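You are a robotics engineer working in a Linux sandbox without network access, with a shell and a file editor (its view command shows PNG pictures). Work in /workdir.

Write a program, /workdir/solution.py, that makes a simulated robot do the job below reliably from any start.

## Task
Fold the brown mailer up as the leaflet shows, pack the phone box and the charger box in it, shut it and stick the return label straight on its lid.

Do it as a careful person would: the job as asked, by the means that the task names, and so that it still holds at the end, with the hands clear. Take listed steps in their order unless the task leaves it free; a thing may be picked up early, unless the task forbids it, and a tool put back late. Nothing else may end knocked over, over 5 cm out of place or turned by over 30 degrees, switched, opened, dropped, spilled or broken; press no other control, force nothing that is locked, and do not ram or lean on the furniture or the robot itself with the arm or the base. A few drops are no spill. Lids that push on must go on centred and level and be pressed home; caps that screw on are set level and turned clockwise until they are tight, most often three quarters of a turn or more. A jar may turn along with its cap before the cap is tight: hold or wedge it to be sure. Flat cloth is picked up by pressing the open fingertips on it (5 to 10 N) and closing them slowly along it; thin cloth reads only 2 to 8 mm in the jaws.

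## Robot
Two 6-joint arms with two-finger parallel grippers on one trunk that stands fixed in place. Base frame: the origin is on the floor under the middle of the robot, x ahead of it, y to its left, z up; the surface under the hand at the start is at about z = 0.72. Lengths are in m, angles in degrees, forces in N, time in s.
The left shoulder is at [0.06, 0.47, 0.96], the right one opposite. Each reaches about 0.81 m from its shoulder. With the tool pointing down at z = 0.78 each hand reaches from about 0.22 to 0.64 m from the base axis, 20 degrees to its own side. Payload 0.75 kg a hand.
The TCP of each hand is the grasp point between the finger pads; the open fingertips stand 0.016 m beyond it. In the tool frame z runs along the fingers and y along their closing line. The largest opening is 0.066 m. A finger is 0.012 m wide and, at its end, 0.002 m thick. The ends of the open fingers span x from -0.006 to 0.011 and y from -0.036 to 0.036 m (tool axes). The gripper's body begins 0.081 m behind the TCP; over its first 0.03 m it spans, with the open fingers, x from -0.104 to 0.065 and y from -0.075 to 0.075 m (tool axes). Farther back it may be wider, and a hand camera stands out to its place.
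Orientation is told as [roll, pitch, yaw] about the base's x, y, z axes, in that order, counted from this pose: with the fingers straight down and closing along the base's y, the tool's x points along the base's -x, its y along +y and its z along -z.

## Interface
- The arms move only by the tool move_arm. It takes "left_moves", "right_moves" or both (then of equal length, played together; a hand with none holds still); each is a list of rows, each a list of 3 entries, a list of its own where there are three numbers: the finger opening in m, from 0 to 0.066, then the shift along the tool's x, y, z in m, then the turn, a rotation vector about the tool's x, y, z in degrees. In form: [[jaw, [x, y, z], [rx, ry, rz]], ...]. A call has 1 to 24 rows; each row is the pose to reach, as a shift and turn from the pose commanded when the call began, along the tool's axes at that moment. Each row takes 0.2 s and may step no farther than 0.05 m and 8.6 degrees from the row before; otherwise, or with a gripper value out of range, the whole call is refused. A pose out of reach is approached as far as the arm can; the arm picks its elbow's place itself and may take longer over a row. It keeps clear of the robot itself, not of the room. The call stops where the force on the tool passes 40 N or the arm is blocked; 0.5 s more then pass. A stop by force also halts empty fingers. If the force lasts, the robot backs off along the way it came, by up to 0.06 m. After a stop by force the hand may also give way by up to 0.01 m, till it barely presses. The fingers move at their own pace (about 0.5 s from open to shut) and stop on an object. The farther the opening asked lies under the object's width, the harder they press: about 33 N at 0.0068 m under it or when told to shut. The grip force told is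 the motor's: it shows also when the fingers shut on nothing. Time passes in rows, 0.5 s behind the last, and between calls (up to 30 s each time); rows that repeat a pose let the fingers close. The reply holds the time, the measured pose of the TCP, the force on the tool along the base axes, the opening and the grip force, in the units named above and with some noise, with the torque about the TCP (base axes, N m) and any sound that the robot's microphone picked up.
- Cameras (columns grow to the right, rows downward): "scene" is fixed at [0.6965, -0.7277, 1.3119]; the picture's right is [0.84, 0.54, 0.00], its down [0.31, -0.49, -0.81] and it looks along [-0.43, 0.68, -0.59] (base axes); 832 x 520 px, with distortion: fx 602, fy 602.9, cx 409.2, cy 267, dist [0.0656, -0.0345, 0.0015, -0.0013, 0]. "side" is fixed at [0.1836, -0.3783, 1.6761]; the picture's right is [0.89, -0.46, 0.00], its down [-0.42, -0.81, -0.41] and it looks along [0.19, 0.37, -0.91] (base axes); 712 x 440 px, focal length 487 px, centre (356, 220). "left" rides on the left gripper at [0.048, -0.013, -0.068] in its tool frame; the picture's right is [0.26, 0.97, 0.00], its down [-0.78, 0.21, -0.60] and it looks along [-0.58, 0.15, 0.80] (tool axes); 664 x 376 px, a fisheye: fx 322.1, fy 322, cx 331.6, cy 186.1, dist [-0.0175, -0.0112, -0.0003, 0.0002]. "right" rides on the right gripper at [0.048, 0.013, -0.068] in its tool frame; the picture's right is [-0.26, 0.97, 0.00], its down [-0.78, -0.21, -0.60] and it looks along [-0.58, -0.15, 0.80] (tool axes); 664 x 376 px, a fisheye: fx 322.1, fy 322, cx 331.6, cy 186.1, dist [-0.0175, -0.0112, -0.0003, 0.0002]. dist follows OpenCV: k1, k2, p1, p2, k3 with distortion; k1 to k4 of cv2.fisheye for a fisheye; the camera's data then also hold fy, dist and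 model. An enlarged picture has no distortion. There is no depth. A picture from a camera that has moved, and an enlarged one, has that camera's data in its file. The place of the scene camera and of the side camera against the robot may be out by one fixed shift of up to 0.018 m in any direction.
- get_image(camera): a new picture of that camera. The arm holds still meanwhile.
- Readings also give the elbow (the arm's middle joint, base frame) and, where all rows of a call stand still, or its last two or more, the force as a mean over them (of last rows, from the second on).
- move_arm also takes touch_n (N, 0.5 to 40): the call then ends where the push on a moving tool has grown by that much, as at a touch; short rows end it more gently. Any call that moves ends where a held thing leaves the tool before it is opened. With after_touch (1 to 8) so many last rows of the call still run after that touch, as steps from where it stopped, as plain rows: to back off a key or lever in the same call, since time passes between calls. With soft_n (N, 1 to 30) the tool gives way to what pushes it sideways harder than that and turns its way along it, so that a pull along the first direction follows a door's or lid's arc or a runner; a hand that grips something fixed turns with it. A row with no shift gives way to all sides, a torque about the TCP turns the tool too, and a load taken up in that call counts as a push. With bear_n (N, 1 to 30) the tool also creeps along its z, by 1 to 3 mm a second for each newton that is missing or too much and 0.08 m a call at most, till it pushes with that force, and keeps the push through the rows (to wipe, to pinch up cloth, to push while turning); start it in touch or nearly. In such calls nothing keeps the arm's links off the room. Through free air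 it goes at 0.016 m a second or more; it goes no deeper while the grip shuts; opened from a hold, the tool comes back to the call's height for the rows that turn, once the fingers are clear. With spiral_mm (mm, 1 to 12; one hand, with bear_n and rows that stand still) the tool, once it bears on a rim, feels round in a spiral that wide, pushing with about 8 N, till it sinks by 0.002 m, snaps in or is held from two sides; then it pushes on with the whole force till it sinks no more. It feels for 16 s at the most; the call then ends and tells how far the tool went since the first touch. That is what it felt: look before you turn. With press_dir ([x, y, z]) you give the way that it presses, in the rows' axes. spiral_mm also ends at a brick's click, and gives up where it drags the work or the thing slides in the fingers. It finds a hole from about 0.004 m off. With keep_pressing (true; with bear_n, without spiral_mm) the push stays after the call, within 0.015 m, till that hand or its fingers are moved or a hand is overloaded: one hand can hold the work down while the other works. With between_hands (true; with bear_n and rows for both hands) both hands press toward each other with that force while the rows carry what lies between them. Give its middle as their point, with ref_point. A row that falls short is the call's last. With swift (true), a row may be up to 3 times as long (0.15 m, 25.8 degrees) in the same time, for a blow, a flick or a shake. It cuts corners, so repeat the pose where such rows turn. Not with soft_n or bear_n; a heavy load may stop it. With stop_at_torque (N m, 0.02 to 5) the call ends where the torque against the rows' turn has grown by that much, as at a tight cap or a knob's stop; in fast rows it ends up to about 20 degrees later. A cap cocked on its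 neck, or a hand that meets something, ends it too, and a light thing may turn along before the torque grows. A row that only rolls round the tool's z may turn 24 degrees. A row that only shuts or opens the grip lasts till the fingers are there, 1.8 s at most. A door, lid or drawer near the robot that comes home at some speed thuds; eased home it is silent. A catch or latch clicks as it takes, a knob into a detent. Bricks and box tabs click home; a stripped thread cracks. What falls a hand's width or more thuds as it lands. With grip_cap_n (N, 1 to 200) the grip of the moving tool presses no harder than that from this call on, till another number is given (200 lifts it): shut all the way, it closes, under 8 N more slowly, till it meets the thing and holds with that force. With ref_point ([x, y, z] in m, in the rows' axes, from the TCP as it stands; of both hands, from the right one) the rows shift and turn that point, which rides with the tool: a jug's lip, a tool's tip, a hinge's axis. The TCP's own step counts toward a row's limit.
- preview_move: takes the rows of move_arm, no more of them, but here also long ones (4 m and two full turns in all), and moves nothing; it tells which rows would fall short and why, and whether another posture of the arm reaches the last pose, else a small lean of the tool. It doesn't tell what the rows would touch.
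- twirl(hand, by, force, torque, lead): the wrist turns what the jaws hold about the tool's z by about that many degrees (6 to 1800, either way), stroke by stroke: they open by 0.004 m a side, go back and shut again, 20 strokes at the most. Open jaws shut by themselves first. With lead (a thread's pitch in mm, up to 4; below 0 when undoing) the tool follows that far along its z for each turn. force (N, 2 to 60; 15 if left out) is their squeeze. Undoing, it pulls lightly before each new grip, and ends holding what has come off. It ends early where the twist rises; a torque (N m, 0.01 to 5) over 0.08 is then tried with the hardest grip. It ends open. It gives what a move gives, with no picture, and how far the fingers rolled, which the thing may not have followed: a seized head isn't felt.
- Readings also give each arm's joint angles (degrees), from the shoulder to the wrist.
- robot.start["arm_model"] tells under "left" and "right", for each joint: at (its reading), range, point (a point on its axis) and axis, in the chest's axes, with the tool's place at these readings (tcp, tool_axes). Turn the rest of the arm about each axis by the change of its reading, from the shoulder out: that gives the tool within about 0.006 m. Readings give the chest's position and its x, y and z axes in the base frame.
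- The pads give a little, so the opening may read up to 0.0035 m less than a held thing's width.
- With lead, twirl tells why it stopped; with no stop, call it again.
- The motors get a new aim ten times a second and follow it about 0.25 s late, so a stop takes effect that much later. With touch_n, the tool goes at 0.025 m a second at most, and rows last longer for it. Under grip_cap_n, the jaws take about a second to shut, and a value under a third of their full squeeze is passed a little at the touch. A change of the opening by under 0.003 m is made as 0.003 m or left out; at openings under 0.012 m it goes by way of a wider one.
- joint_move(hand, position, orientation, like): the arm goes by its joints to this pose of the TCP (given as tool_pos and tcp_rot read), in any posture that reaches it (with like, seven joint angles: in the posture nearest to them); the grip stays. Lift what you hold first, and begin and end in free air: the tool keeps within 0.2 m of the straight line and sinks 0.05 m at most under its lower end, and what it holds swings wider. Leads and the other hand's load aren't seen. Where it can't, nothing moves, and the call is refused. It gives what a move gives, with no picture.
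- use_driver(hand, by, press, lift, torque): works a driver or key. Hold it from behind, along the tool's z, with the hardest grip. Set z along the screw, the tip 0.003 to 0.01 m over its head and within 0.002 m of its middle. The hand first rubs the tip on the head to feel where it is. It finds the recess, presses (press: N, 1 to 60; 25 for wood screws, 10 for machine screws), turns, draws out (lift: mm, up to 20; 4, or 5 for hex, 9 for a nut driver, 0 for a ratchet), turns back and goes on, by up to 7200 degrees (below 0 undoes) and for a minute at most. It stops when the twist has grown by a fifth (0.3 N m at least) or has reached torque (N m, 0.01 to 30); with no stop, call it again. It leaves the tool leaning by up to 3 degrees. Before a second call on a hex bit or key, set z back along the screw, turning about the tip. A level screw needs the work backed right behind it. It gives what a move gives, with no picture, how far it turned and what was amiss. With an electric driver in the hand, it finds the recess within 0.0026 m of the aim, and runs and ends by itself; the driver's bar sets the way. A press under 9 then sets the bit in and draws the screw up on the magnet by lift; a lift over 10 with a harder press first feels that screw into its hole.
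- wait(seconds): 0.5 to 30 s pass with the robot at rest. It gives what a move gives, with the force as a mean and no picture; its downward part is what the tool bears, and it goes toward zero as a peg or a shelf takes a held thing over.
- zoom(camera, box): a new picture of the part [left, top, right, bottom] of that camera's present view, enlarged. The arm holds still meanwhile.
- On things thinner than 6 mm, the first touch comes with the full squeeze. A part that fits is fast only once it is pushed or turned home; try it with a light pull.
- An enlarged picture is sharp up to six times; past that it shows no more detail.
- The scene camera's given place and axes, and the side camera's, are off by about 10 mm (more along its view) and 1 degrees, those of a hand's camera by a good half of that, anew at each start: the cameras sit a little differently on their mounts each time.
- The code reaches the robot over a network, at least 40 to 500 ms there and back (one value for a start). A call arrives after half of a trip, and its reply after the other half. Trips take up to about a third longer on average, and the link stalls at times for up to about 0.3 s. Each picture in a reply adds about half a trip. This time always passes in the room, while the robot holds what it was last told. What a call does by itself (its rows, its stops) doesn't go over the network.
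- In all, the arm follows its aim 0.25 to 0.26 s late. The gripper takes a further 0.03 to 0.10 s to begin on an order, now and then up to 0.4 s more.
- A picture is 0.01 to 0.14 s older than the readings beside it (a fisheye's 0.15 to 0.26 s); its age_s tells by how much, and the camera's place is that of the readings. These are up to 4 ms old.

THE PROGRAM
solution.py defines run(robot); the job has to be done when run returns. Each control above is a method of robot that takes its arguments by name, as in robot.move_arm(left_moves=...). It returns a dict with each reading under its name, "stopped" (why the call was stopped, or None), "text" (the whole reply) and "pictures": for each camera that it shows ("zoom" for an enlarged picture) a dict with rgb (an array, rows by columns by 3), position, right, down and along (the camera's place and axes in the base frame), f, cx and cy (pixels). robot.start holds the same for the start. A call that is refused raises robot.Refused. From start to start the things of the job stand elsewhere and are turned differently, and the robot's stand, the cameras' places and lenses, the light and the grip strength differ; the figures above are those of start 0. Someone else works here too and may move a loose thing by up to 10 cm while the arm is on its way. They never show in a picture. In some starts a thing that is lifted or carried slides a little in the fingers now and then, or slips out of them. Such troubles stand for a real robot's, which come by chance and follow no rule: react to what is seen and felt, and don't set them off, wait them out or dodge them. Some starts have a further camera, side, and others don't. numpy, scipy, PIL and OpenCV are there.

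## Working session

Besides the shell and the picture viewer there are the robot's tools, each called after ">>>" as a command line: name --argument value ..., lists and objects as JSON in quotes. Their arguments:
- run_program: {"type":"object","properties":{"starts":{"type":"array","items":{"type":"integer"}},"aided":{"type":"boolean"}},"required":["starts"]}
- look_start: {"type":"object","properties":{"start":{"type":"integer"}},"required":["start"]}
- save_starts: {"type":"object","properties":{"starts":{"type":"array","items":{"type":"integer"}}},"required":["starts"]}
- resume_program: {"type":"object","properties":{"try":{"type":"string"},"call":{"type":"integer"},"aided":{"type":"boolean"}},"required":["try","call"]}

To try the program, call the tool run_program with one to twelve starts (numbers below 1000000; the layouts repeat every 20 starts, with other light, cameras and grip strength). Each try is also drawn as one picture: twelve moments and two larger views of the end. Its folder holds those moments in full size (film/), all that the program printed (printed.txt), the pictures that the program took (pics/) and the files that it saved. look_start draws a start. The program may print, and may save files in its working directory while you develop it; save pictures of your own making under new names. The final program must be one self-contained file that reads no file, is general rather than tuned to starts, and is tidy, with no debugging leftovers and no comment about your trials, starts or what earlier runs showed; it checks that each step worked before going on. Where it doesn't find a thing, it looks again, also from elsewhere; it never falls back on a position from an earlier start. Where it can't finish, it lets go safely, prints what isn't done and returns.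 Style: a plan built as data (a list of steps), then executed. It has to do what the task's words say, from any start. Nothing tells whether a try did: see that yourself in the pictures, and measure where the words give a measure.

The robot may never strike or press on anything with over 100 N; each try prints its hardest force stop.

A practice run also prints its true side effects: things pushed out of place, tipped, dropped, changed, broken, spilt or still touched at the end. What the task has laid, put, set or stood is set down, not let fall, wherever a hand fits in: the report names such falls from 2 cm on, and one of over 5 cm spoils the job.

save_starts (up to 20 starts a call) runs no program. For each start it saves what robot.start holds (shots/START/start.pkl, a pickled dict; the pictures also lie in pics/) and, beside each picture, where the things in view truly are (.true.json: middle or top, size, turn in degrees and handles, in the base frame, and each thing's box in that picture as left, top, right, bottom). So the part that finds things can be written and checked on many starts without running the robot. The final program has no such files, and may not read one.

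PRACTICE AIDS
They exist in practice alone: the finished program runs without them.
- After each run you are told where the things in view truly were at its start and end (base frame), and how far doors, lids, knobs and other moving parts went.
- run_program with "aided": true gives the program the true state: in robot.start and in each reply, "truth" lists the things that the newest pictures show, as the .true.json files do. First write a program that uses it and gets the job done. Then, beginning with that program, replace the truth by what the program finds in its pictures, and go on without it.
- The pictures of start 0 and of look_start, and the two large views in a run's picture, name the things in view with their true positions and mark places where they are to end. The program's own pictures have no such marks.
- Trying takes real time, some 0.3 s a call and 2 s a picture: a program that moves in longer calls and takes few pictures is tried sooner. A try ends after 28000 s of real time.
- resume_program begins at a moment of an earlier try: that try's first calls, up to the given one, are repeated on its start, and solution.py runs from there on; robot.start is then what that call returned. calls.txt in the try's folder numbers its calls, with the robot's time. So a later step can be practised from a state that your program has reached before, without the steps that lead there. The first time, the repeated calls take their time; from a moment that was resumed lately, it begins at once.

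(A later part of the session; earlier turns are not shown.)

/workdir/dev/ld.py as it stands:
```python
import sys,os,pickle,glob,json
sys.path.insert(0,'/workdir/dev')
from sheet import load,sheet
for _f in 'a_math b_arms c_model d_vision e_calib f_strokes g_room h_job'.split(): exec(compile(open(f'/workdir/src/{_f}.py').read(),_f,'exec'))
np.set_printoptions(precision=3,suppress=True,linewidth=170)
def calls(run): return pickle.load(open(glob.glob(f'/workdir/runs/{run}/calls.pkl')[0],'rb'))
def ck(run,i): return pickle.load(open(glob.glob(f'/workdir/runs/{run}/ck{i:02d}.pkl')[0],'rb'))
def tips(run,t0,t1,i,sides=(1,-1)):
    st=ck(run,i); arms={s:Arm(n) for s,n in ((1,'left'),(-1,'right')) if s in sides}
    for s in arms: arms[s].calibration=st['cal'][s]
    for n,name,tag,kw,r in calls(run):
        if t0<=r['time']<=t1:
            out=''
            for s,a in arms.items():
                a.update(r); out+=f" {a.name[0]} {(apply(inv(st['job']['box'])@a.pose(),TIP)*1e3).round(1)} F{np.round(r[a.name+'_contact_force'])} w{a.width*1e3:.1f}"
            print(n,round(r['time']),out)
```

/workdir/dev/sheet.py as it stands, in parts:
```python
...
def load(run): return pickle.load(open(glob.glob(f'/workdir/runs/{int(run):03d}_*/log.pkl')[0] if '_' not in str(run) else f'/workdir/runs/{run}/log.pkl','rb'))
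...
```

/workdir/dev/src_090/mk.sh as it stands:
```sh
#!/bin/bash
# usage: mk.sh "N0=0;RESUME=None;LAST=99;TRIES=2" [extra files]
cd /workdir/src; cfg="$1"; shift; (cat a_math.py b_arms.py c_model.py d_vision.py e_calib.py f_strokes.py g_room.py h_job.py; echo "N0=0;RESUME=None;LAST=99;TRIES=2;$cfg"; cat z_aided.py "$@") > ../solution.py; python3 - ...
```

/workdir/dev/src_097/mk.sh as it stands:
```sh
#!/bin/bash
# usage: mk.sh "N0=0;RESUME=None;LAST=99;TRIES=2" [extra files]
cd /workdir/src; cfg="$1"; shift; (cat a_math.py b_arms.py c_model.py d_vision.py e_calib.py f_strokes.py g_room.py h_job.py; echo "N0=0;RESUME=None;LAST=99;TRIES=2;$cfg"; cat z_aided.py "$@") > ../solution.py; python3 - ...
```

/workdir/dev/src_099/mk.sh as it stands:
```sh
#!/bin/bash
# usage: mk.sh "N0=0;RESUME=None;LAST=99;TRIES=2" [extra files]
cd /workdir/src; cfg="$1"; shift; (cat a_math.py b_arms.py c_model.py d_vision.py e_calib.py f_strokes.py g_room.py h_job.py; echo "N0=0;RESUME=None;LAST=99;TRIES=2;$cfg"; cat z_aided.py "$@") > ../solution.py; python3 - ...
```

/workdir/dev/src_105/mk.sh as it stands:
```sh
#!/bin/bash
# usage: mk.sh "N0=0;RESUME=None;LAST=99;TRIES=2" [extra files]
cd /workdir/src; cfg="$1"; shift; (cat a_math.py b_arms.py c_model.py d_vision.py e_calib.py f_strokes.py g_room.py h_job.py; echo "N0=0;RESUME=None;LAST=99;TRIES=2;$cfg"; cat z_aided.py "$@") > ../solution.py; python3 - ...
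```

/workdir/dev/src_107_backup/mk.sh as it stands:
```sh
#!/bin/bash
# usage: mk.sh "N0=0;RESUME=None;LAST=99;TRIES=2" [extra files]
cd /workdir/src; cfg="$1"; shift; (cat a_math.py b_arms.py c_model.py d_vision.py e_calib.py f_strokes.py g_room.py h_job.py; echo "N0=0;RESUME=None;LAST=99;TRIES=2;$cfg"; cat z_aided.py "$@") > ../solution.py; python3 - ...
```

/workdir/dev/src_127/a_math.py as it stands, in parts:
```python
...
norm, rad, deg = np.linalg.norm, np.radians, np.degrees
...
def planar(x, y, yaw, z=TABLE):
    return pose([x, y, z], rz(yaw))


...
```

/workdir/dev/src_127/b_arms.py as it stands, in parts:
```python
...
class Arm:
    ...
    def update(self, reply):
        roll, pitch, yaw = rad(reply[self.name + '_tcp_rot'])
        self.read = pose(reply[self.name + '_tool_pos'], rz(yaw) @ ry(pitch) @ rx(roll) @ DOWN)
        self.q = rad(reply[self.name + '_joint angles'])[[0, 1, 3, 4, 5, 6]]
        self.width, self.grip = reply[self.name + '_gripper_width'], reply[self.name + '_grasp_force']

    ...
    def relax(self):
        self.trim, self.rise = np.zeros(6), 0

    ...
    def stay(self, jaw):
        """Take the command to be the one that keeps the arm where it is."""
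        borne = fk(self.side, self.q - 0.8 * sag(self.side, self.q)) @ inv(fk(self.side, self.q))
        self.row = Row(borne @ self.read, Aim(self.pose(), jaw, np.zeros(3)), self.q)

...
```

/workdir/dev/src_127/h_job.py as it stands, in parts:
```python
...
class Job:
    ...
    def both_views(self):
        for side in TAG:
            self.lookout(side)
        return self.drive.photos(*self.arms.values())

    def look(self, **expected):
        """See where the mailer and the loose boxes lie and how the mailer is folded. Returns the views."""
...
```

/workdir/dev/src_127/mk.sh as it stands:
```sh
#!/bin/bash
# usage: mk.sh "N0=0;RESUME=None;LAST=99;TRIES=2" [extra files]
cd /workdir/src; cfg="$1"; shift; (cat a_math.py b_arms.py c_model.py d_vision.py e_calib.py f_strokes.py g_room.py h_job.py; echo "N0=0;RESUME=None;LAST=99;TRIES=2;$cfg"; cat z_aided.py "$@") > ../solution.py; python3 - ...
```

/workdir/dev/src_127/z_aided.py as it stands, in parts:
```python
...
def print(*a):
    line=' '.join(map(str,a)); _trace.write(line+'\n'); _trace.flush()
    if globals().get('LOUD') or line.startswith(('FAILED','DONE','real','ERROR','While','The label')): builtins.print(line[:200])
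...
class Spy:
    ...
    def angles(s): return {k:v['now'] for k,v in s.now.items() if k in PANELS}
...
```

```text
truly, at the start (base frame, m): brown mailer middle [0.268, 0.11, 0.721], turned -76.0 degrees; phone box middle [0.468, 0.361, 0.729], turned -170.0 degrees; brown mailer inside top [0.272, 0.111, 0.723], turned -76.0 degrees; charger box middle [0.34, 0.324, 0.729], turned -48.0 degrees; return label middle [0.443, -0.177, 0.795], turned -80.0 degrees; brown mailer right back ear middle [0.379, 0.014, 0.721], turned to 0.0 degrees (shut 90.0, open 0.0); brown mailer right wall top middle [0.306, -0.046, 0.721], turned to 0.0 degrees (shut 90.0, open 0.0); brown mailer right outer wall middle [0.299, -0.014, 0.721], turned to -0.0 degrees (shut 90.0, open 0.0); brown mailer right inner wall middle [0.314, -0.077, 0.721], turned to 0.0 degrees (shut 90.0, open 0.0); brown mailer right lid wing middle [0.46, 0.046, 0.721], turned to 0.0 degrees (shut 90.0, open 0.0); brown mailer left lid wing middle [0.408, 0.257, 0.721], turned to 0.0 degrees (shut 90.0, open 0.0); brown mailer right front ear middle [0.214, -0.027, 0.721], turned to -0.0 degrees (shut 90.0, open 0.0); brown mailer back wall middle [0.352, 0.131, 0.721], turned to -0.0 degrees (shut 90.0, open 0.0); label feeder middle [0.485, -0.17, 0.757], turned -80.0 degrees; brown mailer left back ear middle [0.321, 0.247, 0.721], turned to 0.0 degrees (shut 90.0, open 0.0); brown mailer left inner wall middle [0.221, 0.298, 0.721], turned to 0.0 degrees (shut 90.0, open 0.0)
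truly, at the end (base frame, m): brown mailer middle [0.407, 0.036, 0.721], turned -81.0 degrees; phone box middle [0.418, 0.038, 0.732], turned 98.0 degrees; brown mailer inside top [0.411, 0.036, 0.723], turned -81.0 degrees; charger box middle [0.409, 0.039, 0.75], turned -81.0 degrees; return label middle [0.415, 0.017, 0.781], turned -82.0 degrees; label feeder middle [0.485, -0.17, 0.757], turned -80.0 degrees; brown mailer left wall top middle [0.392, 0.13, 0.781], turned to 89.3 degrees (shut 90.0, open 0.0); brown mailer right wall top middle [0.421, -0.058, 0.78], turned to 94.8 degrees (shut 90.0, open 0.0); brown mailer left outer wall middle [0.392, 0.133, 0.751], turned to 89.5 degrees (shut 90.0, open 0.0); brown mailer right outer wall middle [0.422, -0.062, 0.751], turned to 89.6 degrees (shut 90.0, open 0.0); brown mailer left lid wing middle [0.394, 0.122, 0.757], turned to 88.9 degrees (shut 90.0, open 0.0); brown mailer left inner wall middle [0.393, 0.126, 0.752], turned to 90.1 degrees (shut 90.0, open 0.0); brown mailer left back ear middle [0.423, 0.134, 0.749], turned to 89.5 degrees (shut 90.0, open 0.0); brown mailer right lid wing middle [0.421, -0.051, 0.756], turned to 88.9 degrees (shut 90.0, open 0.0); brown mailer right inner wall middle [0.421, -0.055, 0.751], turned to 84.5 degrees (shut 90.0, open 0.0); brown mailer right back ear middle [0.452, -0.054, 0.749], turned to 89.5 degrees (shut 90.0, open 0.0)
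truly, parts that move: brown mailer right back ear turns from 90 (shut) to 0 (open) degrees: 0 at the start, -22.3 to 154.6 on the way, 89.5 at the end; brown mailer right wall top turns from 90 (shut) to 0 (open) degrees: 0 at the start, -1.3 to 98.8 on the way, 94.8 at the end; brown mailer right outer wall turns from 90 (shut) to 0 (open) degrees: -0 at the start, -3.7 to 90.4 on the way, 89.6 at the end; brown mailer right inner wall turns from 90 (shut) to 0 (open) degrees: 0 at the start, 0 to 102.6 on the way, 84.5 at the end; brown mailer right lid wing turns from 90 (shut) to 0 (open) degrees: 0 at the start, -1.3 to 95.3 on the way, 88.9 at the end; brown mailer left lid wing turns from 90 (shut) to 0 (open) degrees: 0 at the start, 0 to 96.2 on the way, 88.9 at the end; brown mailer right front ear turns from 90 (shut) to 0 (open) degrees: -0 at the start, -27.9 to 168.8 on the way, 89.5 at the end; brown mailer back wall turns from 90 (shut) to 0 (open) degrees: -0 at the start, -0.4 to 91.3 on the way, 90.9 at the end
DONE @ 901
real 1145

start 408: the program ran to its end; ended at 1951 s after 957 calls; force stops 0; side effects: none; picture: runs/129_start408/film.png
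truly, at the start (base frame, m): brown mailer middle [0.291, 0.025, 0.721], turned -82.0 degrees; phone box middle [0.619, 0.236, 0.729], turned 107.0 degrees; brown mailer inside top [0.295, 0.026, 0.723], turned -82.0 degrees; charger box middle [0.382, 0.28, 0.729], turned -125.0 degrees; return label middle [0.442, -0.299, 0.795], turned -64.0 degrees; brown mailer left back ear middle [0.358, 0.155, 0.721], turned to 0.0 degrees (shut 90.0, open 0.0); brown mailer left outer wall middle [0.273, 0.152, 0.721], turned to -0.0 degrees (shut 90.0, open 0.0); brown mailer left wall top middle [0.269, 0.184, 0.721], turned to 0.0 degrees (shut 90.0, open 0.0); brown mailer left inner wall middle [0.264, 0.216, 0.721], turned to 0.0 degrees (shut 90.0, open 0.0); brown mailer left lid wing middle [0.445, 0.156, 0.721], turned to 0.0 degrees (shut 90.0, open 0.0); brown mailer back wall middle [0.376, 0.037, 0.721], turned to -0.0 degrees (shut 90.0, open 0.0); brown mailer left front ear middle [0.19, 0.132, 0.721], turned to -0.0 degrees (shut 90.0, open 0.0); brown mailer right outer wall middle [0.309, -0.102, 0.721], turned to -0.0 degrees (shut 90.0, open 0.0); brown mailer right front ear middle [0.224, -0.105, 0.721], turned to -0.0 degrees (shut 90.0, open 0.0); brown mailer right wall top middle [0.313, -0.134, 0.721], turned to 0.0 degrees (shut 90.0, open 0.0); brown mailer front wall middle [0.206, 0.013, 0.721], turned to -0.0 degrees (shut 90.0, open 0.0)
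truly, at the end (base frame, m): brown mailer middle [0.395, -0.001, 0.721], turned -87.0 degrees; phone box middle [0.405, 0.0, 0.732], turned 94.0 degrees; brown mailer inside top [0.399, -0.001, 0.723], turned -87.0 degrees; charger box middle [0.396, 0.003, 0.75], turned -87.0 degrees; return label middle [0.398, -0.022, 0.78], turned -88.0 degrees; label feeder middle [0.481, -0.281, 0.757], turned -64.0 degrees; brown mailer right wall top middle [0.4, -0.096, 0.781], turned to 88.9 degrees (shut 90.0, open 0.0); brown mailer left wall top middle [0.39, 0.094, 0.781], turned to 89.7 degrees (shut 90.0, open 0.0); brown mailer right outer wall middle [0.4, -0.099, 0.751], turned to 89.5 degrees (shut 90.0, open 0.0); brown mailer left outer wall middle [0.39, 0.097, 0.751], turned to 89.5 degrees (shut 90.0, open 0.0); brown mailer right lid wing middle [0.4, -0.088, 0.756], turned to 88.9 degrees (shut 90.0, open 0.0); brown mailer right inner wall middle [0.4, -0.092, 0.752], turned to 90.4 degrees (shut 90.0, open 0.0); brown mailer right front ear middle [0.368, -0.098, 0.75], turned to 89.5 degrees (shut 90.0, open 0.0); brown mailer left lid wing middle [0.391, 0.086, 0.757], turned to 88.9 degrees (shut 90.0, open 0.0); brown mailer left inner wall middle [0.39, 0.09, 0.752], turned to 89.7 degrees (shut 90.0, open 0.0); brown mailer right back ear middle [0.431, -0.094, 0.749], turned to 89.5 degrees (shut 90.0, open 0.0)
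truly, parts that move: brown mailer left back ear turns from 90 (shut) to 0 (open) degrees: 0 at the start, -29.3 to 153.5 on the way, 89.5 at the end; brown mailer left outer wall turns from 90 (shut) to 0 (open) degrees: -0 at the start, -0.2 to 90.5 on the way, 89.5 at the end; brown mailer left wall top turns from 90 (shut) to 0 (open) degrees: 0 at the start, -0.1 to 96.9 on the way, 89.7 at the end; brown mailer left inner wall turns from 90 (shut) to 0 (open) degrees: 0 at the start, 0 to 110.7 on the way, 89.7 at the end; brown mailer left lid wing turns from 90 (shut) to 0 (open) degrees: 0 at the start, 0 to 94.8 on the way, 88.9 at the end; brown mailer back wall turns from 90 (shut) to 0 (open) degrees: -0 at the start, -0.2 to 145.2 on the way, 91 at the end; brown mailer left front ear turns from 90 (shut) to 0 (open) degrees: -0 at the start, -21.7 to 165.6 on the way, 89.5 at the end; brown mailer right outer wall turns from 90 (shut) to 0 (open) degrees: -0 at the start, -3.8 to 90.4 on the way, 89.5 at the end
DONE @ 957
real 1180

start 410: the program ran to its end; ended at 1724 s after 1002 calls; force stops 0; side effects: none; picture: runs/129_start410/film.png
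truly, at the start (base frame, m): brown mailer middle [0.289, 0.064, 0.721], turned -117.0 degrees; phone box middle [0.588, 0.257, 0.729], turned 97.0 degrees; brown mailer inside top [0.293, 0.062, 0.723], turned -117.0 degrees; charger box middle [0.586, 0.107, 0.729], turned 72.0 degrees; return label middle [0.439, -0.277, 0.795], turned -108.0 degrees; brown mailer right back ear middle [0.311, -0.082, 0.721], turned to 0.0 degrees (shut 90.0, open 0.0); brown mailer right lid wing middle [0.393, -0.11, 0.721], turned to 0.0 degrees (shut 90.0, open 0.0); brown mailer left outer wall middle [0.346, 0.178, 0.721], turned to -0.0 degrees (shut 90.0, open 0.0); brown mailer left wall top middle [0.361, 0.207, 0.721], turned to 0.0 degrees (shut 90.0, open 0.0); brown mailer left inner wall middle [0.376, 0.236, 0.721], turned to 0.0 degrees (shut 90.0, open 0.0); brown mailer left back ear middle [0.418, 0.133, 0.721], turned to 0.0 degrees (shut 90.0, open 0.0); brown mailer right outer wall middle [0.232, -0.051, 0.721], turned to -0.0 degrees (shut 90.0, open 0.0); brown mailer right wall top middle [0.217, -0.08, 0.721], turned to 0.0 degrees (shut 90.0, open 0.0); brown mailer right inner wall middle [0.202, -0.109, 0.721], turned to 0.0 degrees (shut 90.0, open 0.0); brown mailer left front ear middle [0.267, 0.209, 0.721], turned to -0.0 degrees (shut 90.0, open 0.0); brown mailer back wall middle [0.366, 0.025, 0.721], turned to -0.0 degrees (shut 90.0, open 0.0)
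truly, at the end (base frame, m): brown mailer middle [0.408, -0.006, 0.721], turned -89.0 degrees; phone box middle [0.421, -0.002, 0.732], turned 91.0 degrees; charger box middle [0.407, 0.0, 0.75], turned 91.0 degrees; return label middle [0.41, -0.027, 0.781], turned -89.0 degrees; label feeder middle [0.48, -0.29, 0.757], turned -108.0 degrees; brown mailer left wall top middle [0.407, 0.09, 0.781], turned to 88.7 degrees (shut 90.0, open 0.0); brown mailer right wall top middle [0.41, -0.101, 0.78], turned to 94.0 degrees (shut 90.0, open 0.0); brown mailer left outer wall middle [0.407, 0.093, 0.751], turned to 89.5 degrees (shut 90.0, open 0.0); brown mailer right outer wall middle [0.41, -0.104, 0.751], turned to 89.6 degrees (shut 90.0, open 0.0); brown mailer left lid wing middle [0.408, 0.082, 0.757], turned to 88.9 degrees (shut 90.0, open 0.0); brown mailer left inner wall middle [0.407, 0.086, 0.752], turned to 90.6 degrees (shut 90.0, open 0.0); brown mailer right lid wing middle [0.411, -0.093, 0.756], turned to 88.9 degrees (shut 90.0, open 0.0); brown mailer left back ear middle [0.438, 0.09, 0.749], turned to 89.5 degrees (shut 90.0, open 0.0); brown mailer left front ear middle [0.375, 0.089, 0.75], turned to 89.5 degrees (shut 90.0, open 0.0); brown mailer right inner wall middle [0.41, -0.097, 0.751], turned to 85.3 degrees (shut 90.0, open 0.0); brown mailer right front ear middle [0.378, -0.101, 0.75], turned to 89.5 degrees (shut 90.0, open 0.0)
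truly, parts that move: brown mailer right back ear turns from 90 (shut) to 0 (open) degrees: 0 at the start, -21.4 to 172 on the way, 90 at the end; brown mailer right lid wing turns from 90 (shut) to 0 (open) degrees: 0 at the start, -1.6 to 94.9 on the way, 88.9 at the end; brown mailer left outer wall turns from 90 (shut) to 0 (open) degrees: -0 at the start, -0.2 to 90.5 on the way, 89.5 at the end; brown mailer left wall top turns from 90 (shut) to 0 (open) degrees: 0 at the start, 0 to 97.9 on the way, 88.7 at the end; brown mailer left inner wall turns from 90 (shut) to 0 (open) degrees: 0 at the start, 0 to 109.8 on the way, 90.6 at the end; brown mailer left back ear turns from 90 (shut) to 0 (open) degrees: 0 at the start, -28.4 to 153.1 on the way, 89.5 at the end; brown mailer right outer wall turns from 90 (shut) to 0 (open) degrees: -0 at the start, -3.6 to 90.5 on the way, 89.6 at the end; brown mailer right wall top turns from 90 (shut) to 0 (open) degrees: 0 at the start, -0.5 to 98.1 on the way, 94 at the end
DONE @ 1002
real 1118

start 413: the program ran to its end; ended at 1858 s after 980 calls; force stops 0; side effects: none; picture: runs/129_start413/film.png
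truly, at the start (base frame, m): brown mailer middle [0.252, 0.106, 0.721], turned -96.0 degrees; phone box middle [0.562, 0.277, 0.729], turned 36.0 degrees; brown mailer inside top [0.256, 0.106, 0.723], turned -96.0 degrees; charger box middle [0.413, 0.336, 0.729], turned -155.0 degrees; return label middle [0.358, -0.243, 0.795], turned -94.0 degrees; brown mailer left inner wall middle [0.27, 0.299, 0.721], turned to 0.0 degrees (shut 90.0, open 0.0); brown mailer left wall top middle [0.267, 0.266, 0.721], turned to 0.0 degrees (shut 90.0, open 0.0); brown mailer left back ear middle [0.347, 0.218, 0.721], turned to 0.0 degrees (shut 90.0, open 0.0); brown mailer left outer wall middle [0.264, 0.234, 0.721], turned to -0.0 degrees (shut 90.0, open 0.0); brown mailer left lid wing middle [0.432, 0.198, 0.721], turned to 0.0 degrees (shut 90.0, open 0.0); brown mailer left front ear middle [0.179, 0.234, 0.721], turned to -0.0 degrees (shut 90.0, open 0.0); brown mailer right wall top middle [0.236, -0.054, 0.721], turned to 0.0 degrees (shut 90.0, open 0.0); brown mailer right outer wall middle [0.239, -0.021, 0.721], turned to -0.0 degrees (shut 90.0, open 0.0); brown mailer right back ear middle [0.324, -0.021, 0.721], turned to 0.0 degrees (shut 90.0, open 0.0); brown mailer right inner wall middle [0.233, -0.086, 0.721], turned to 0.0 degrees (shut 90.0, open 0.0); brown mailer back wall middle [0.337, 0.098, 0.721], turned to -0.0 degrees (shut 90.0, open 0.0)
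truly, at the end (base frame, m): brown mailer middle [0.362, 0.095, 0.721], turned -88.0 degrees; phone box middle [0.374, 0.093, 0.732], turned -89.0 degrees; brown mailer inside top [0.366, 0.095, 0.723], turned -88.0 degrees; charger box middle [0.363, 0.096, 0.75], turned 91.0 degrees; return label middle [0.361, 0.074, 0.78], turned -86.0 degrees; label feeder middle [0.401, -0.245, 0.757], turned -94.0 degrees; brown mailer left wall top middle [0.36, 0.19, 0.781], turned to 88.9 degrees (shut 90.0, open 0.0); brown mailer right wall top middle [0.365, 0.0, 0.781], turned to 90.3 degrees (shut 90.0, open 0.0); brown mailer left outer wall middle [0.36, 0.193, 0.751], turned to 89.5 degrees (shut 90.0, open 0.0); brown mailer right outer wall middle [0.365, -0.004, 0.751], turned to 89.5 degrees (shut 90.0, open 0.0); brown mailer left lid wing middle [0.361, 0.182, 0.757], turned to 88.9 degrees (shut 90.0, open 0.0); brown mailer left inner wall middle [0.36, 0.186, 0.752], turned to 90.4 degrees (shut 90.0, open 0.0); brown mailer left back ear middle [0.391, 0.191, 0.749], turned to 89.8 degrees (shut 90.0, open 0.0); brown mailer left front ear middle [0.328, 0.189, 0.75], turned to 89.5 degrees (shut 90.0, open 0.0); brown mailer right lid wing middle [0.365, 0.007, 0.756], turned to 88.5 degrees (shut 90.0, open 0.0); brown mailer right inner wall middle [0.365, 0.003, 0.751], turned to 89.4 degrees (shut 90.0, open 0.0)
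truly, parts that move: brown mailer left inner wall turns from 90 (shut) to 0 (open) degrees: 0 at the start, 0 to 110.5 on the way, 90.4 at the end; brown mailer left wall top turns from 90 (shut) to 0 (open) degrees: 0 at the start, -0.2 to 97.7 on the way, 88.9 at the end; brown mailer left back ear turns from 90 (shut) to 0 (open) degrees: 0 at the start, -26.6 to 172 on the way, 89.8 at the end; brown mailer left outer wall turns from 90 (shut) to 0 (open) degrees: -0 at the start, -0.2 to 90.5 on the way, 89.5 at the end; brown mailer left lid wing turns from 90 (shut) to 0 (open) degrees: 0 at the start, -1.3 to 94.4 on the way, 88.9 at the end; brown mailer left front ear turns from 90 (shut) to 0 (open) degrees: -0 at the start, -19.9 to 165.8 on the way, 89.5 at the end; brown mailer right wall top turns from 90 (shut) to 0 (open) degrees: 0 at the start, -0.5 to 97.9 on the way, 90.3 at the end; brown mailer right outer wall turns from 90 (shut) to 0 (open) degrees: -0 at the start, -2.4 to 90.4 on the way, 89.5 at the end
DONE @ 980
real 1180
```

```bash
cd /workdir; cat dev/w10.py; python3 dev/w10.py 127 129 2>&1 | tail -60; for s in 334 429; do echo == $s; tail -22 runs/129_start$s/trace.txt; done
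```

```text
exec(open('/workdir/dev/ld.py').read())
for run in sorted(os.listdir('/workdir/runs')):
    if not run.startswith(tuple(sys.argv[1:])): continue
    line=run[4:].replace('start','')
    for i,side in ((9,1),(11,-1)):
        try: st=ck(run,i); nx=ck(run,i+1) if os.path.exists(f'/workdir/runs/{run}/ck{i+1:02d}.pkl') else {'t':1e9}
        except IndexError: continue
        L=load(run); a=Arm('left' if side>0 else 'right'); a.calibration=st['cal'][side]; draws=[]; out=''
        for n,name,tg,kw,r in calls(run):
            if not st['t']<=r['time']<=nx['t']: continue
            a.update(r); looks=[e for e in L if e.get('look') and e['t']<r['time']]; box=looks[-1]['box'] if looks else st['job']['box']
            tip=apply(inv(box)@a.pose(),TIP)*1e3*[1,side,1]; F=box[:3,:3].T@r[a.name+'_contact_force']*[1,side,1]
            if name=='wait' and kw['seconds']==10: out+=f" v{tip[1]:.1f} z{tip[2]:.1f} F({F[1]:.0f},{F[2]:.0f}) w{a.width*1e3:.0f}"
            if name=='wait' and kw['seconds']==1: out+=f" seat z{tip[2]:.1f} F{F[2]:.0f}"
            if name=='move_arm' and kw.get('grip_cap_n') in(13,19,25) and len(kw.get(a.name+'_moves',[]))>=9: draws.append(f"{F[2]:.0f}"+'*'*('click' in str(r.get('heard'))))
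        line+=f" | {'LR'[side<0]}{out} d[{' '.join(draws[:4])}]"
    print(line)
300 | L v94.5 z54.1 F(2,7) w34 seat z63.3 F17 d[16*] | R v96.0 z49.9 F(3,6) w34 seat z61.2 F26 d[16]
301 | L v95.2 z52.0 F(3,6) w34 seat z61.4 F31 d[14*] | R v98.6 z49.1 F(2,6) w34 seat z59.2 F28 d[14*]
302 | L v94.5 z51.9 F(0,7) w33 seat z61.2 F24 d[18*] | R v98.7 z49.7 F(2,6) w34 seat z59.4 F31 d[19*]
303 | L v94.4 z51.1 F(0,6) w34 seat z61.5 F23 d[19*] | R v98.5 z49.9 F(3,6) w33 seat z59.8 F29 d[19*]
306 | L v93.1 z52.5 F(1,6) w34 seat z62.9 F20 d[19*] | R v98.6 z51.4 F(3,7) w33 seat z60.4 F31 d[19*]
307 | L v97.6 z52.9 F(1,6) w34 seat z60.6 F28 d[17*] | R v97.8 z50.9 F(2,7) w34 seat z61.4 F25 d[15*]
308 | L v91.5 z52.2 F(1,5) w34 seat z63.8 F14 d[15*] | R v96.8 z49.3 F(2,5) w34 seat z61.4 F27 d[17*]
310 | L v95.1 z53.7 F(2,8) w34 seat z62.4 F20 d[17*] | R v97.3 z49.4 F(1,5) w33 seat z60.6 F28 d[17*]
313 | L v95.6 z50.8 F(1,6) w34 seat z63.2 F22 d[12*] | R v97.4 z50.8 F(2,4) w33 seat z62.0 F27 d[13*]
317 | L v94.5 z52.0 F(1,8) w34 seat z61.0 F25 d[17*] | R v97.6 z49.9 F(3,6) w33 seat z60.6 F30 d[16]
318 | L v93.7 z52.4 F(0,7) w34 seat z62.0 F19 d[16*] | R v97.2 z49.0 F(3,4) w33 seat z61.4 F23 d[16*]
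319 | L v94.4 z52.3 F(1,6) w34 seat z61.7 F22 d[19*] | R v97.7 z49.3 F(2,4) w33 seat z60.0 F29 d[19*]
329 | L v95.6 z52.2 F(1,7) w34 seat z61.9 F23 d[17*] | R v95.3 z50.9 F(2,6) w33 seat z61.0 F27 d[15*]
334 | L v94.9 z51.2 F(1,6) w34 seat z61.5 F28 d[17*] | R v96.7 z50.8 F(3,7) w34 seat z60.5 F27 d[18*]
400 | L v94.5 z52.5 F(0,7) w34 seat z62.4 F19 d[18*] | R v96.0 z50.1 F(3,6) w33 seat z60.9 F27 d[20*]
401 | L v95.3 z52.4 F(1,7) w33 seat z61.2 F27 d[16*] | R v95.9 z49.1 F(2,4) w34 seat z60.1 F28 d[17*]
402 | L v94.8 z51.8 F(1,8) w34 seat z61.0 F28 d[15*] | R v98.6 z49.9 F(3,6) w33 seat z59.8 F26 d[15*]
403 | L v94.8 z51.7 F(1,6) w33 seat z61.9 F20 d[15*] | R v97.8 z49.3 F(3,6) w34 seat z59.3 F29 d[17*]
406 | L v96.2 z50.7 F(1,6) w33 seat z63.0 F20 d[14*] | R v96.5 z49.3 F(2,6) w34 seat z60.1 F28 d[16*]
408 | L v94.6 z51.0 F(1,5) w33 seat z62.8 F18 d[17*] | R v97.2 z50.8 F(2,5) w34 seat z62.1 F28 d[17*]
409 | L v92.8 z52.5 F(-0,7) w34 seat z61.4 F22 d[17*] | R v98.0 z50.6 F(2,6) w34 seat z60.5 F30 d[19*]
410 | L v96.7 z51.7 F(1,6) w34 seat z62.2 F20 d[14*] | R v96.7 z50.0 F(2,6) w33 seat z60.7 F28 d[13*]
413 | L v94.2 z52.9 F(1,8) w34 seat z63.4 F16 d[15*] | R v97.9 z51.2 F(2,4) w34 seat z62.2 F21 d[16*]
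429 | L v95.8 z51.0 F(2,6) w33 seat z60.5 F22 d[15*] | R v96.4 z49.7 F(2,5) w33 seat z60.4 F28 d[16*]
== 334
  1409s #88 lid=79 tuck=93 | moved [0 0] 0 
17 shut the lid @870
  1436s #90 lid=92 tuck=82 | moved [0 0] 0 
18 stick the label on @889
  1440s #92  | moved [0 0] 0 
    in box: stuck label 0.37 [-84. -37.] -86.6
    skew None
  plan 33 opt0 [0.415 0.02 ] 16 tow=0 gap 24 margin 58 lee 10 things 2
   ! 1471 row 3 (right hand): the held thing left the tool
  1485s #95 tuck=89 | moved [-2 -2] 2 
  plan 7 opt0 [0.414 0.018] 18 tow=None gap 22 margin 54 lee 9 things 2
    hold [90.  0. 20.] [91.1  0.9 19.3]
  1556s #98  | moved [0 0] 0 
    in box: stuck label 0.88 [  5. -23.] -156.4
    skew 5.454224804778221
  1585s #100  | moved [0 0] 0 
    in box: stuck label 0.88 [  5. -23.] -156.6
    skew 5.337746770784918
The label lies 5 degrees askew.
DONE @ 992
settles [2.7 2.3 0.9]
real 1079
== 429
16 tuck the flap in @766
  1436s #84 lid=79 tuck=92 | moved [-1  0] 0 
17 shut the lid @792
  1460s #86 lid=92 tuck=82 | moved [0 0] 0 
18 stick the label on @806
  1465s #88  | moved [0 0] 0 
    in box: stuck label 0.35 [-85.  12.] -107.3
    skew None
  plan 29 opt0 [0.41 0.  ] 0 tow=0 gap 99 margin 10 lee 8 things 2
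   ! 1494 row 3 (right hand): the held thing left the tool
  1509s #91  | moved [ 1 -1] 1 
  plan 3 opt0 [ 0.411 -0.001] 1 tow=None gap 99 margin 11 lee 8 things 2
    hold [0. 0. 0.] [-2.3  4.4 -5.1]
  1574s #94  | moved [-3 -1] 0 
    in box: stuck label 0.87 [  3. -22.] 0.2
    skew -0.7299991364278782
  1613s #96  | moved [0 0] 0 
    in box: stuck label 0.87 [  3. -22.] 180.0
    skew -1.1999999999999886
DONE @ 902
settles [1.6 1.8 0.9]
real 1055
```

```bash
cd /workdir; awk 'NR>=530 && NR<=572' runs/128_start329/calls.txt | tr '\n' ';'; echo; grep -n "hold\|skew" runs/12[79]_*/trace.txt | sed 's/runs.//; s/.trace.txt:[0-9]*: *//' | awk '{printf "%s ; ", $0} END {print ""}' | sed 's/ ; 12[79]_start[0-9]*skew/ skew/g; s/skew None//g; s/\(\.[0-9]\)[0-9]*/\1/g' | tr ';' '\n' | grep hold
```

```text
530 904.1 s move_arm;531 905.4 s move_arm;532 907.4 s joint_move;533 908.2 s move_arm;534 911.3 s joint_move;535 912.5 s wait;536 912.6 s get_image;537 912.7 s get_image;538 915.8 s move_arm;539 919.4 s joint_move;540 920.6 s move_arm;541 922.6 s joint_move;542 925.6 s move_arm;543 926.6 s move_arm;544 927.8 s move_arm;545 929.3 s move_arm;546 930.9 s move_arm;547 931.9 s move_arm;548 932.9 s move_arm;549 933.8 s move_arm;550 938.6 s move_arm;551 949.2 s wait;552 951.1 s move_arm;553 954.0 s move_arm;554 955.4 s move_arm;555 956.6 s move_arm;556 957.8 s move_arm;557 959.0 s move_arm;558 960.6 s move_arm;559 961.8 s move_arm;560 964.0 s move_arm;561 966.7 s move_arm;562 968.7 s move_arm;563 971.3 s move_arm;564 974.8 s move_arm;565 976.0 s move_arm;566 978.1 s joint_move;567 979.1 s move_arm;568 983.2 s joint_move;569 984.4 s wait;570 984.4 s get_image;571 984.5 s get_image;572 989.1 s move_arm;
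 127_start300hold [0. 0. 0.] [-1.1 -2.5 -4.2] skew 0.5 skew 1.1  
 127_start301hold [45.  0. 10.] [44.6 -2.6  7.2] skew 1.5 skew 1.1  
 127_start302hold [0. 0. 0.] [-1.7  5.  -3.2] skew 1.0 skew 1.1  
 127_start303hold [0. 0. 0.] [ 0.4  0.2 -3.8] skew 2.2 skew 1.9  
 127_start306hold [0. 0. 0.] [-0.5  4.7 -3.8] skew 1.8 skew 1.8  
 127_start307hold [0. 0. 0.] [-1.  -0.9 -1.7] skew 2.2 skew 2.5  
 127_start308hold [15.   0.   3.3] [14.6 -1.1  0.8] skew 2.2 skew 1.8  
 127_start310hold [0. 0. 0.] [ 0.1  2.  -2.7] skew 1.9 skew 2.7  
 127_start313hold [75.   0.  16.7] [75.6 -2.1 12.1] skew 3.2 skew 2.7  
 127_start317hold [0. 0. 0.] [ 0.  -1.3 -2.5] skew -1.7 skew -2.0  
 127_start318hold [0. 0. 0.] [ 0.4  3.1 -2.5] skew 2.8 skew 2.8  
 127_start319hold [0. 0. 0.] [ 0.6  2.3 -3.7] skew 2.7 skew -2.2  
 129_start329hold [0. 0. 0.] [ 0.2 -0.1 -3.8] skew 3.0 skew 2.2  
 129_start334hold [90.  0. 20.] [91.1  0.9 19.3] skew 5.4 skew 5.3 
 129_start400hold [0. 0. 0.] [-0.3  1.9 -2.8] skew -1.8 skew 1.7  
 129_start401hold [45.  0. 10.] [45.4 -0.   8.4] skew 1.7 skew 1.9  
 129_start402hold [0. 0. 0.] [ 0.   1.6 -2.5] skew 2.2 skew 1.9  
 129_start403hold [0. 0. 0.] [-0.3  0.3 -3.2] skew 2.7 skew 1.9  
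 129_start406hold [0. 0. 0.] [-1.   6.1 -4.3] skew 0.8 skew 1.0  
 129_start408hold [15.   0.   3.3] [15.3 -3.5  2. ] skew 1.5 skew 1.8  
 129_start409hold [0. 0. 0.] [-0.7  3.  -3.6] skew 1.1 skew -3.5  
 129_start410hold [0. 0. 0.] [-0.3  2.4 -2.6] skew 0.7 skew 1.9  
 129_start413hold [75.   0.  16.7] [78.3 -3.4 13.8] skew 4.3 skew 4.4  
 129_start429hold [0. 0. 0.] [-2.3  4.4 -5.1] skew -0.7 skew -1.1 
```

```bash
cd /workdir/src; cat > /tmp/prep.py <<'E'
def PREP(job):
    for a in job.arms.values(): a.relax(); a.stay(0.066)
    t=job.robot.truth['brown mailer']; print({k:v for k,v in t.items() if k!='box'})
    x,y,_=t['middle']; job.box=planar(x,y,rad(t.get('turn',t.get('turn_deg',0))+90),job.box[2,3])
    job.angles.update({k:v for k,v in job.robot.angles().items() if k not in job.locked}); job.look(); print(job.robot.angles(), job.angles)
LOUD=1
E
python3 - <<'E'
import pickle
L=pickle.load(open('/workdir/runs/129_start329/log.pkl','rb')); print(L[50]['truth']['brown mailer'])
E
grep -n '@' ../runs/129_start329/trace.txt | tr '\n' ';'
```

```text
{'name': 'brown mailer', 'centre': [0.362, 0.032, 0.721], 'size': [0.196, 0.113, 0.003], 'yaw': -93.0, 'tilt': 0, 'foot_top_z': [0.72, 0.723]}
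1:0 find the mailer @1;8:1 find the boxes and the label @61;10:2 raise the front wall @69;14:3 raise the back wall @124;20:4 loosen the left side @200;23:5 loosen the right side @221;28:6 fold the right ears in @254;35:7 fold the left ears in @336;42:8 lift the left side @405;48:9 roll the left side over @465;53:10 lift the right side @522;56:11 roll the right side over @557;61:12 pack the phone box @612;70:13 pack the charger box @668;81:14 fold the wings in @730;85:15 crease the tuck flap @774;90:16 tuck the flap in @829;92:17 shut the lid @860;94:18 stick the label on @874;109:DONE @ 982;
```

```bash
cd /workdir/src; cat > /tmp/prep.py <<'E'
def PREP(job):
    for a in job.arms.values(): a.relax(); a.stay(0.066)
    s=job.robot; job.both_views(); t=s.truth['brown mailer']
    job.box=planar(*t['centre'][:2],rad(t['yaw']+90),job.box[2,3])
    job.angles.update({k:v for k,v in s.angles().items() if k not in job.locked}); job.look(); print(s.angles()); print({k:round(v) for k,v in job.angles.items()})
E
./mk.sh "RESUME=[('129_start329',11)];LAST=11;TRIES=3;TRACE=lambda s,arms,ways,o:2 if arms[0].side<0 and 100>ways[0].p[1]>60 and ways[0].p[2]<70 else 0" /tmp/prep.py
```

```text
(no output)
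```

>>> resume_program --try "128_start329" --call 537 --aided true

```text
start 329: the program ran to its end; ended at 1039 s after 107 calls; force stops 0; side effects: none; picture: runs/130_start329/film.png
truly, at the start (base frame, m): brown mailer middle [0.342, -0.013, 0.721], turned -113.0 degrees; phone box middle [0.529, 0.198, 0.729], turned 114.0 degrees; brown mailer inside top [0.345, -0.015, 0.723], turned -113.0 degrees; charger box middle [0.266, 0.251, 0.729], turned -116.0 degrees; return label middle [0.485, -0.296, 0.795], turned -103.0 degrees; brown mailer left front ear middle [0.309, 0.13, 0.721], turned to -0.0 degrees (shut 90.0, open 0.0); brown mailer left outer wall middle [0.391, 0.105, 0.721], turned to -0.0 degrees (shut 90.0, open 0.0); brown mailer left wall top middle [0.403, 0.136, 0.721], turned to 0.0 degrees (shut 90.0, open 0.0); brown mailer left inner wall middle [0.416, 0.165, 0.721], turned to 0.0 degrees (shut 90.0, open 0.0); brown mailer right back ear middle [0.374, -0.156, 0.721], turned to 0.0 degrees (shut 90.0, open 0.0); brown mailer right lid wing middle [0.458, -0.179, 0.721], turned to 0.0 degrees (shut 90.0, open 0.0); brown mailer front wall middle [0.262, 0.02, 0.721], turned to 0.0 degrees (shut 90.0, open 0.0); brown mailer right outer wall middle [0.292, -0.131, 0.721], turned to -0.0 degrees (shut 90.0, open 0.0); brown mailer right wall top middle [0.28, -0.162, 0.721], turned to 0.0 degrees (shut 90.0, open 0.0); brown mailer right inner wall middle [0.267, -0.191, 0.721], turned to 0.0 degrees (shut 90.0, open 0.0); brown mailer left back ear middle [0.466, 0.065, 0.721], turned to 0.0 degrees (shut 90.0, open 0.0)
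truly, at the end (base frame, m): brown mailer middle [0.366, 0.037, 0.721], turned -93.0 degrees; phone box middle [0.529, 0.198, 0.729], turned 114.0 degrees; brown mailer inside top [0.37, 0.036, 0.723], turned -93.0 degrees; charger box middle [0.266, 0.251, 0.729], turned -116.0 degrees; return label middle [0.485, -0.296, 0.795], turned -103.0 degrees; brown mailer left lid wing middle [0.429, 0.142, 0.836], turned to 1.3 degrees (shut 90.0, open 0.0); brown mailer right lid wing middle [0.417, -0.075, 0.836], turned to 0.2 degrees (shut 90.0, open 0.0); brown mailer left wall top middle [0.371, 0.132, 0.78], turned to 93.1 degrees (shut 90.0, open 0.0); brown mailer right wall top middle [0.36, -0.058, 0.781], turned to 87.6 degrees (shut 90.0, open 0.0); brown mailer right outer wall middle [0.36, -0.062, 0.751], turned to 89.5 degrees (shut 90.0, open 0.0); brown mailer left outer wall middle [0.371, 0.135, 0.751], turned to 89.5 degrees (shut 90.0, open 0.0); brown mailer right inner wall middle [0.361, -0.055, 0.752], turned to 92.0 degrees (shut 90.0, open 0.0); brown mailer left inner wall middle [0.371, 0.128, 0.751], turned to 86.2 degrees (shut 90.0, open 0.0); brown mailer right back ear middle [0.392, -0.06, 0.75], turned to 89.5 degrees (shut 90.0, open 0.0); brown mailer right front ear middle [0.329, -0.057, 0.75], turned to 89.5 degrees (shut 90.0, open 0.0); brown mailer left back ear middle [0.403, 0.13, 0.75], turned to 89.5 degrees (shut 90.0, open 0.0)
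truly, parts that move: brown mailer left front ear turns from 90 (shut) to 0 (open) degrees: -0 at the start, -19.4 to 166.1 on the way, 89.5 at the end; brown mailer left outer wall turns from 90 (shut) to 0 (open) degrees: -0 at the start, -3.7 to 90.5 on the way, 89.5 at the end; brown mailer left wall top turns from 90 (shut) to 0 (open) degrees: 0 at the start, -0.5 to 93.5 on the way, 93.1 at the end; brown mailer left inner wall turns from 90 (shut) to 0 (open) degrees: 0 at the start, 0 to 110.1 on the way, 86.2 at the end; brown mailer right back ear turns from 90 (shut) to 0 (open) degrees: 0 at the start, -25.6 to 154.5 on the way, 89.5 at the end; brown mailer right lid wing turns from 90 (shut) to 0 (open) degrees: 0 at the start, 0 to 0.4 on the way, 0.2 at the end; brown mailer front wall turns from 90 (shut) to 0 (open) degrees: 0 at the start, 0 to 145.9 on the way, 89.4 at the end; brown mailer right outer wall turns from 90 (shut) to 0 (open) degrees: -0 at the start, -0.2 to 90.4 on the way, 89.5 at the end
DONE @ 664
real 92
```

```bash
cd /workdir; cat runs/130_start329/trace.txt
```

```text
  920s #2 back_earR=92 outerR=43 innerR=14 | moved [-3 -1] 0 
{'innerR': 14.3, 'wingL': 1.4, 'wingR': 0.3, 'topR': 1.6, 'topL': 93.3, 'outerR': 43.3, 'outerL': 89.5, 'innerL': 86.0, 'back_earL': 89.5, 'front_earL': 89.5, 'back_earR': 91.6}
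{'front': 90, 'back': 88, 'lid': 0, 'tuck': 0, 'front_earL': 90, 'back_earL': 90, 'wingL': 1, 'outerL': 90, 'topL': 90, 'innerL': 90, 'front_earR': 92, 'back_earR': 92, 'wingR': 0, 'outerR': 43, 'topR': 2, 'innerR': 14}
11 roll the right side over @568
  plan 10 opt0 [0.363 0.038] -3 tow=None gap 91 margin 46 lee 7 things 4
#4 [-28  80  61] r d[-2  1 -1] F[-2  4  3] w30.0/0 
#5 [-28  71  59] r d[-2  0  0] F[-3  5  3] w37.8/0 topR=79.8 outerR=90.3
#6 [-28  68  53] r d[-1  0 -1] F[-2  3  3] w40.7/0 topR=93.5
#7 [-28  67  45] r d[ 0  1 -1] F[-3  3  4] w38.0/0 topR=98.5 outerR=88.3 innerR=31.6
#8 [-28  67  34] r d[ 0  2 -3] F[-1  3  4] w32.1/1 innerR=48.2
#9 [-28  71  23] r d[0 0 1] F[-3  3  3] w29.4/0 innerR=56.9
#10 [-28  80  21] r d[ 1 -2  7] F[-1 -2  2] w27.1/2 innerR=63.2
#11 [-28  90  23] r d[ 2 -3  7] F[ 2 -4 -2] w13.9/24 innerR=94.9 topR=75.2
#12 [-28  90  24] r d[ 1 -5  6] F[-2  3  2] w23.9/1 innerR=80.3 topR=80.0
#13 [-28  90  25] r d[ 1 -3  5] F[-1  4 -1] w13.9/24 topR=73.3 innerR=97.1 outerR=90.4
#14 [-28  90  25] r d[ 1 -1  7] F[ 3 -3  1] w9.5/24 topR=65.3 innerR=114.5
#15 [-28  90  24] r d[ 1 -1  7] F[-5 10  8] w8.6/24 topR=74.0 innerR=106.2
   ! 987 heard: click, click
#16 [-28  90  18] r d[ 2 -1  2] F[ 0  1 17] w8.8/13 innerR=100.5 topR=79.9
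#17 [-28  90  18] r d[ 2 -1  2] F[0 3 8] w8.8/13 
#18 [-28  90  18] r d[ 1 -3  1] F[1 0 0] w14.1/0 
#19 [-28  78  19] r d[-1  0 -1] F[ 3 -6 -4] w35.9/0 
  1011s #20 front=91 front_earR=84 back_earR=84 outerR=92 topR=88 innerR=100 | moved [ 0 -3] 0  topR!80
#22 [-24  90  62] r d[-1  1  0] F[0 2 5] w0.0/19 
#23 [-24  90  62] r d[-1  0  0] F[ 0  1 11] w0.0/19 innerR=98.3
#24 [-24  90  62] r d[-1  1 -1] F[ 1  1 27] w0.0/19 topR=87.8 innerR=92.6
#25 [-24  90  62] r d[-1  0 -1] F[ 0 -1  5] w0.0/20 
#26 [-24  90  74] r d[-1  0 -1] F[ 0  0 -2] w0.0/19 
  1039s #27  | moved [0 0] 0  innerR!92
DONE @ 664
settles [0.2 1.2 0.8]
real 92
```

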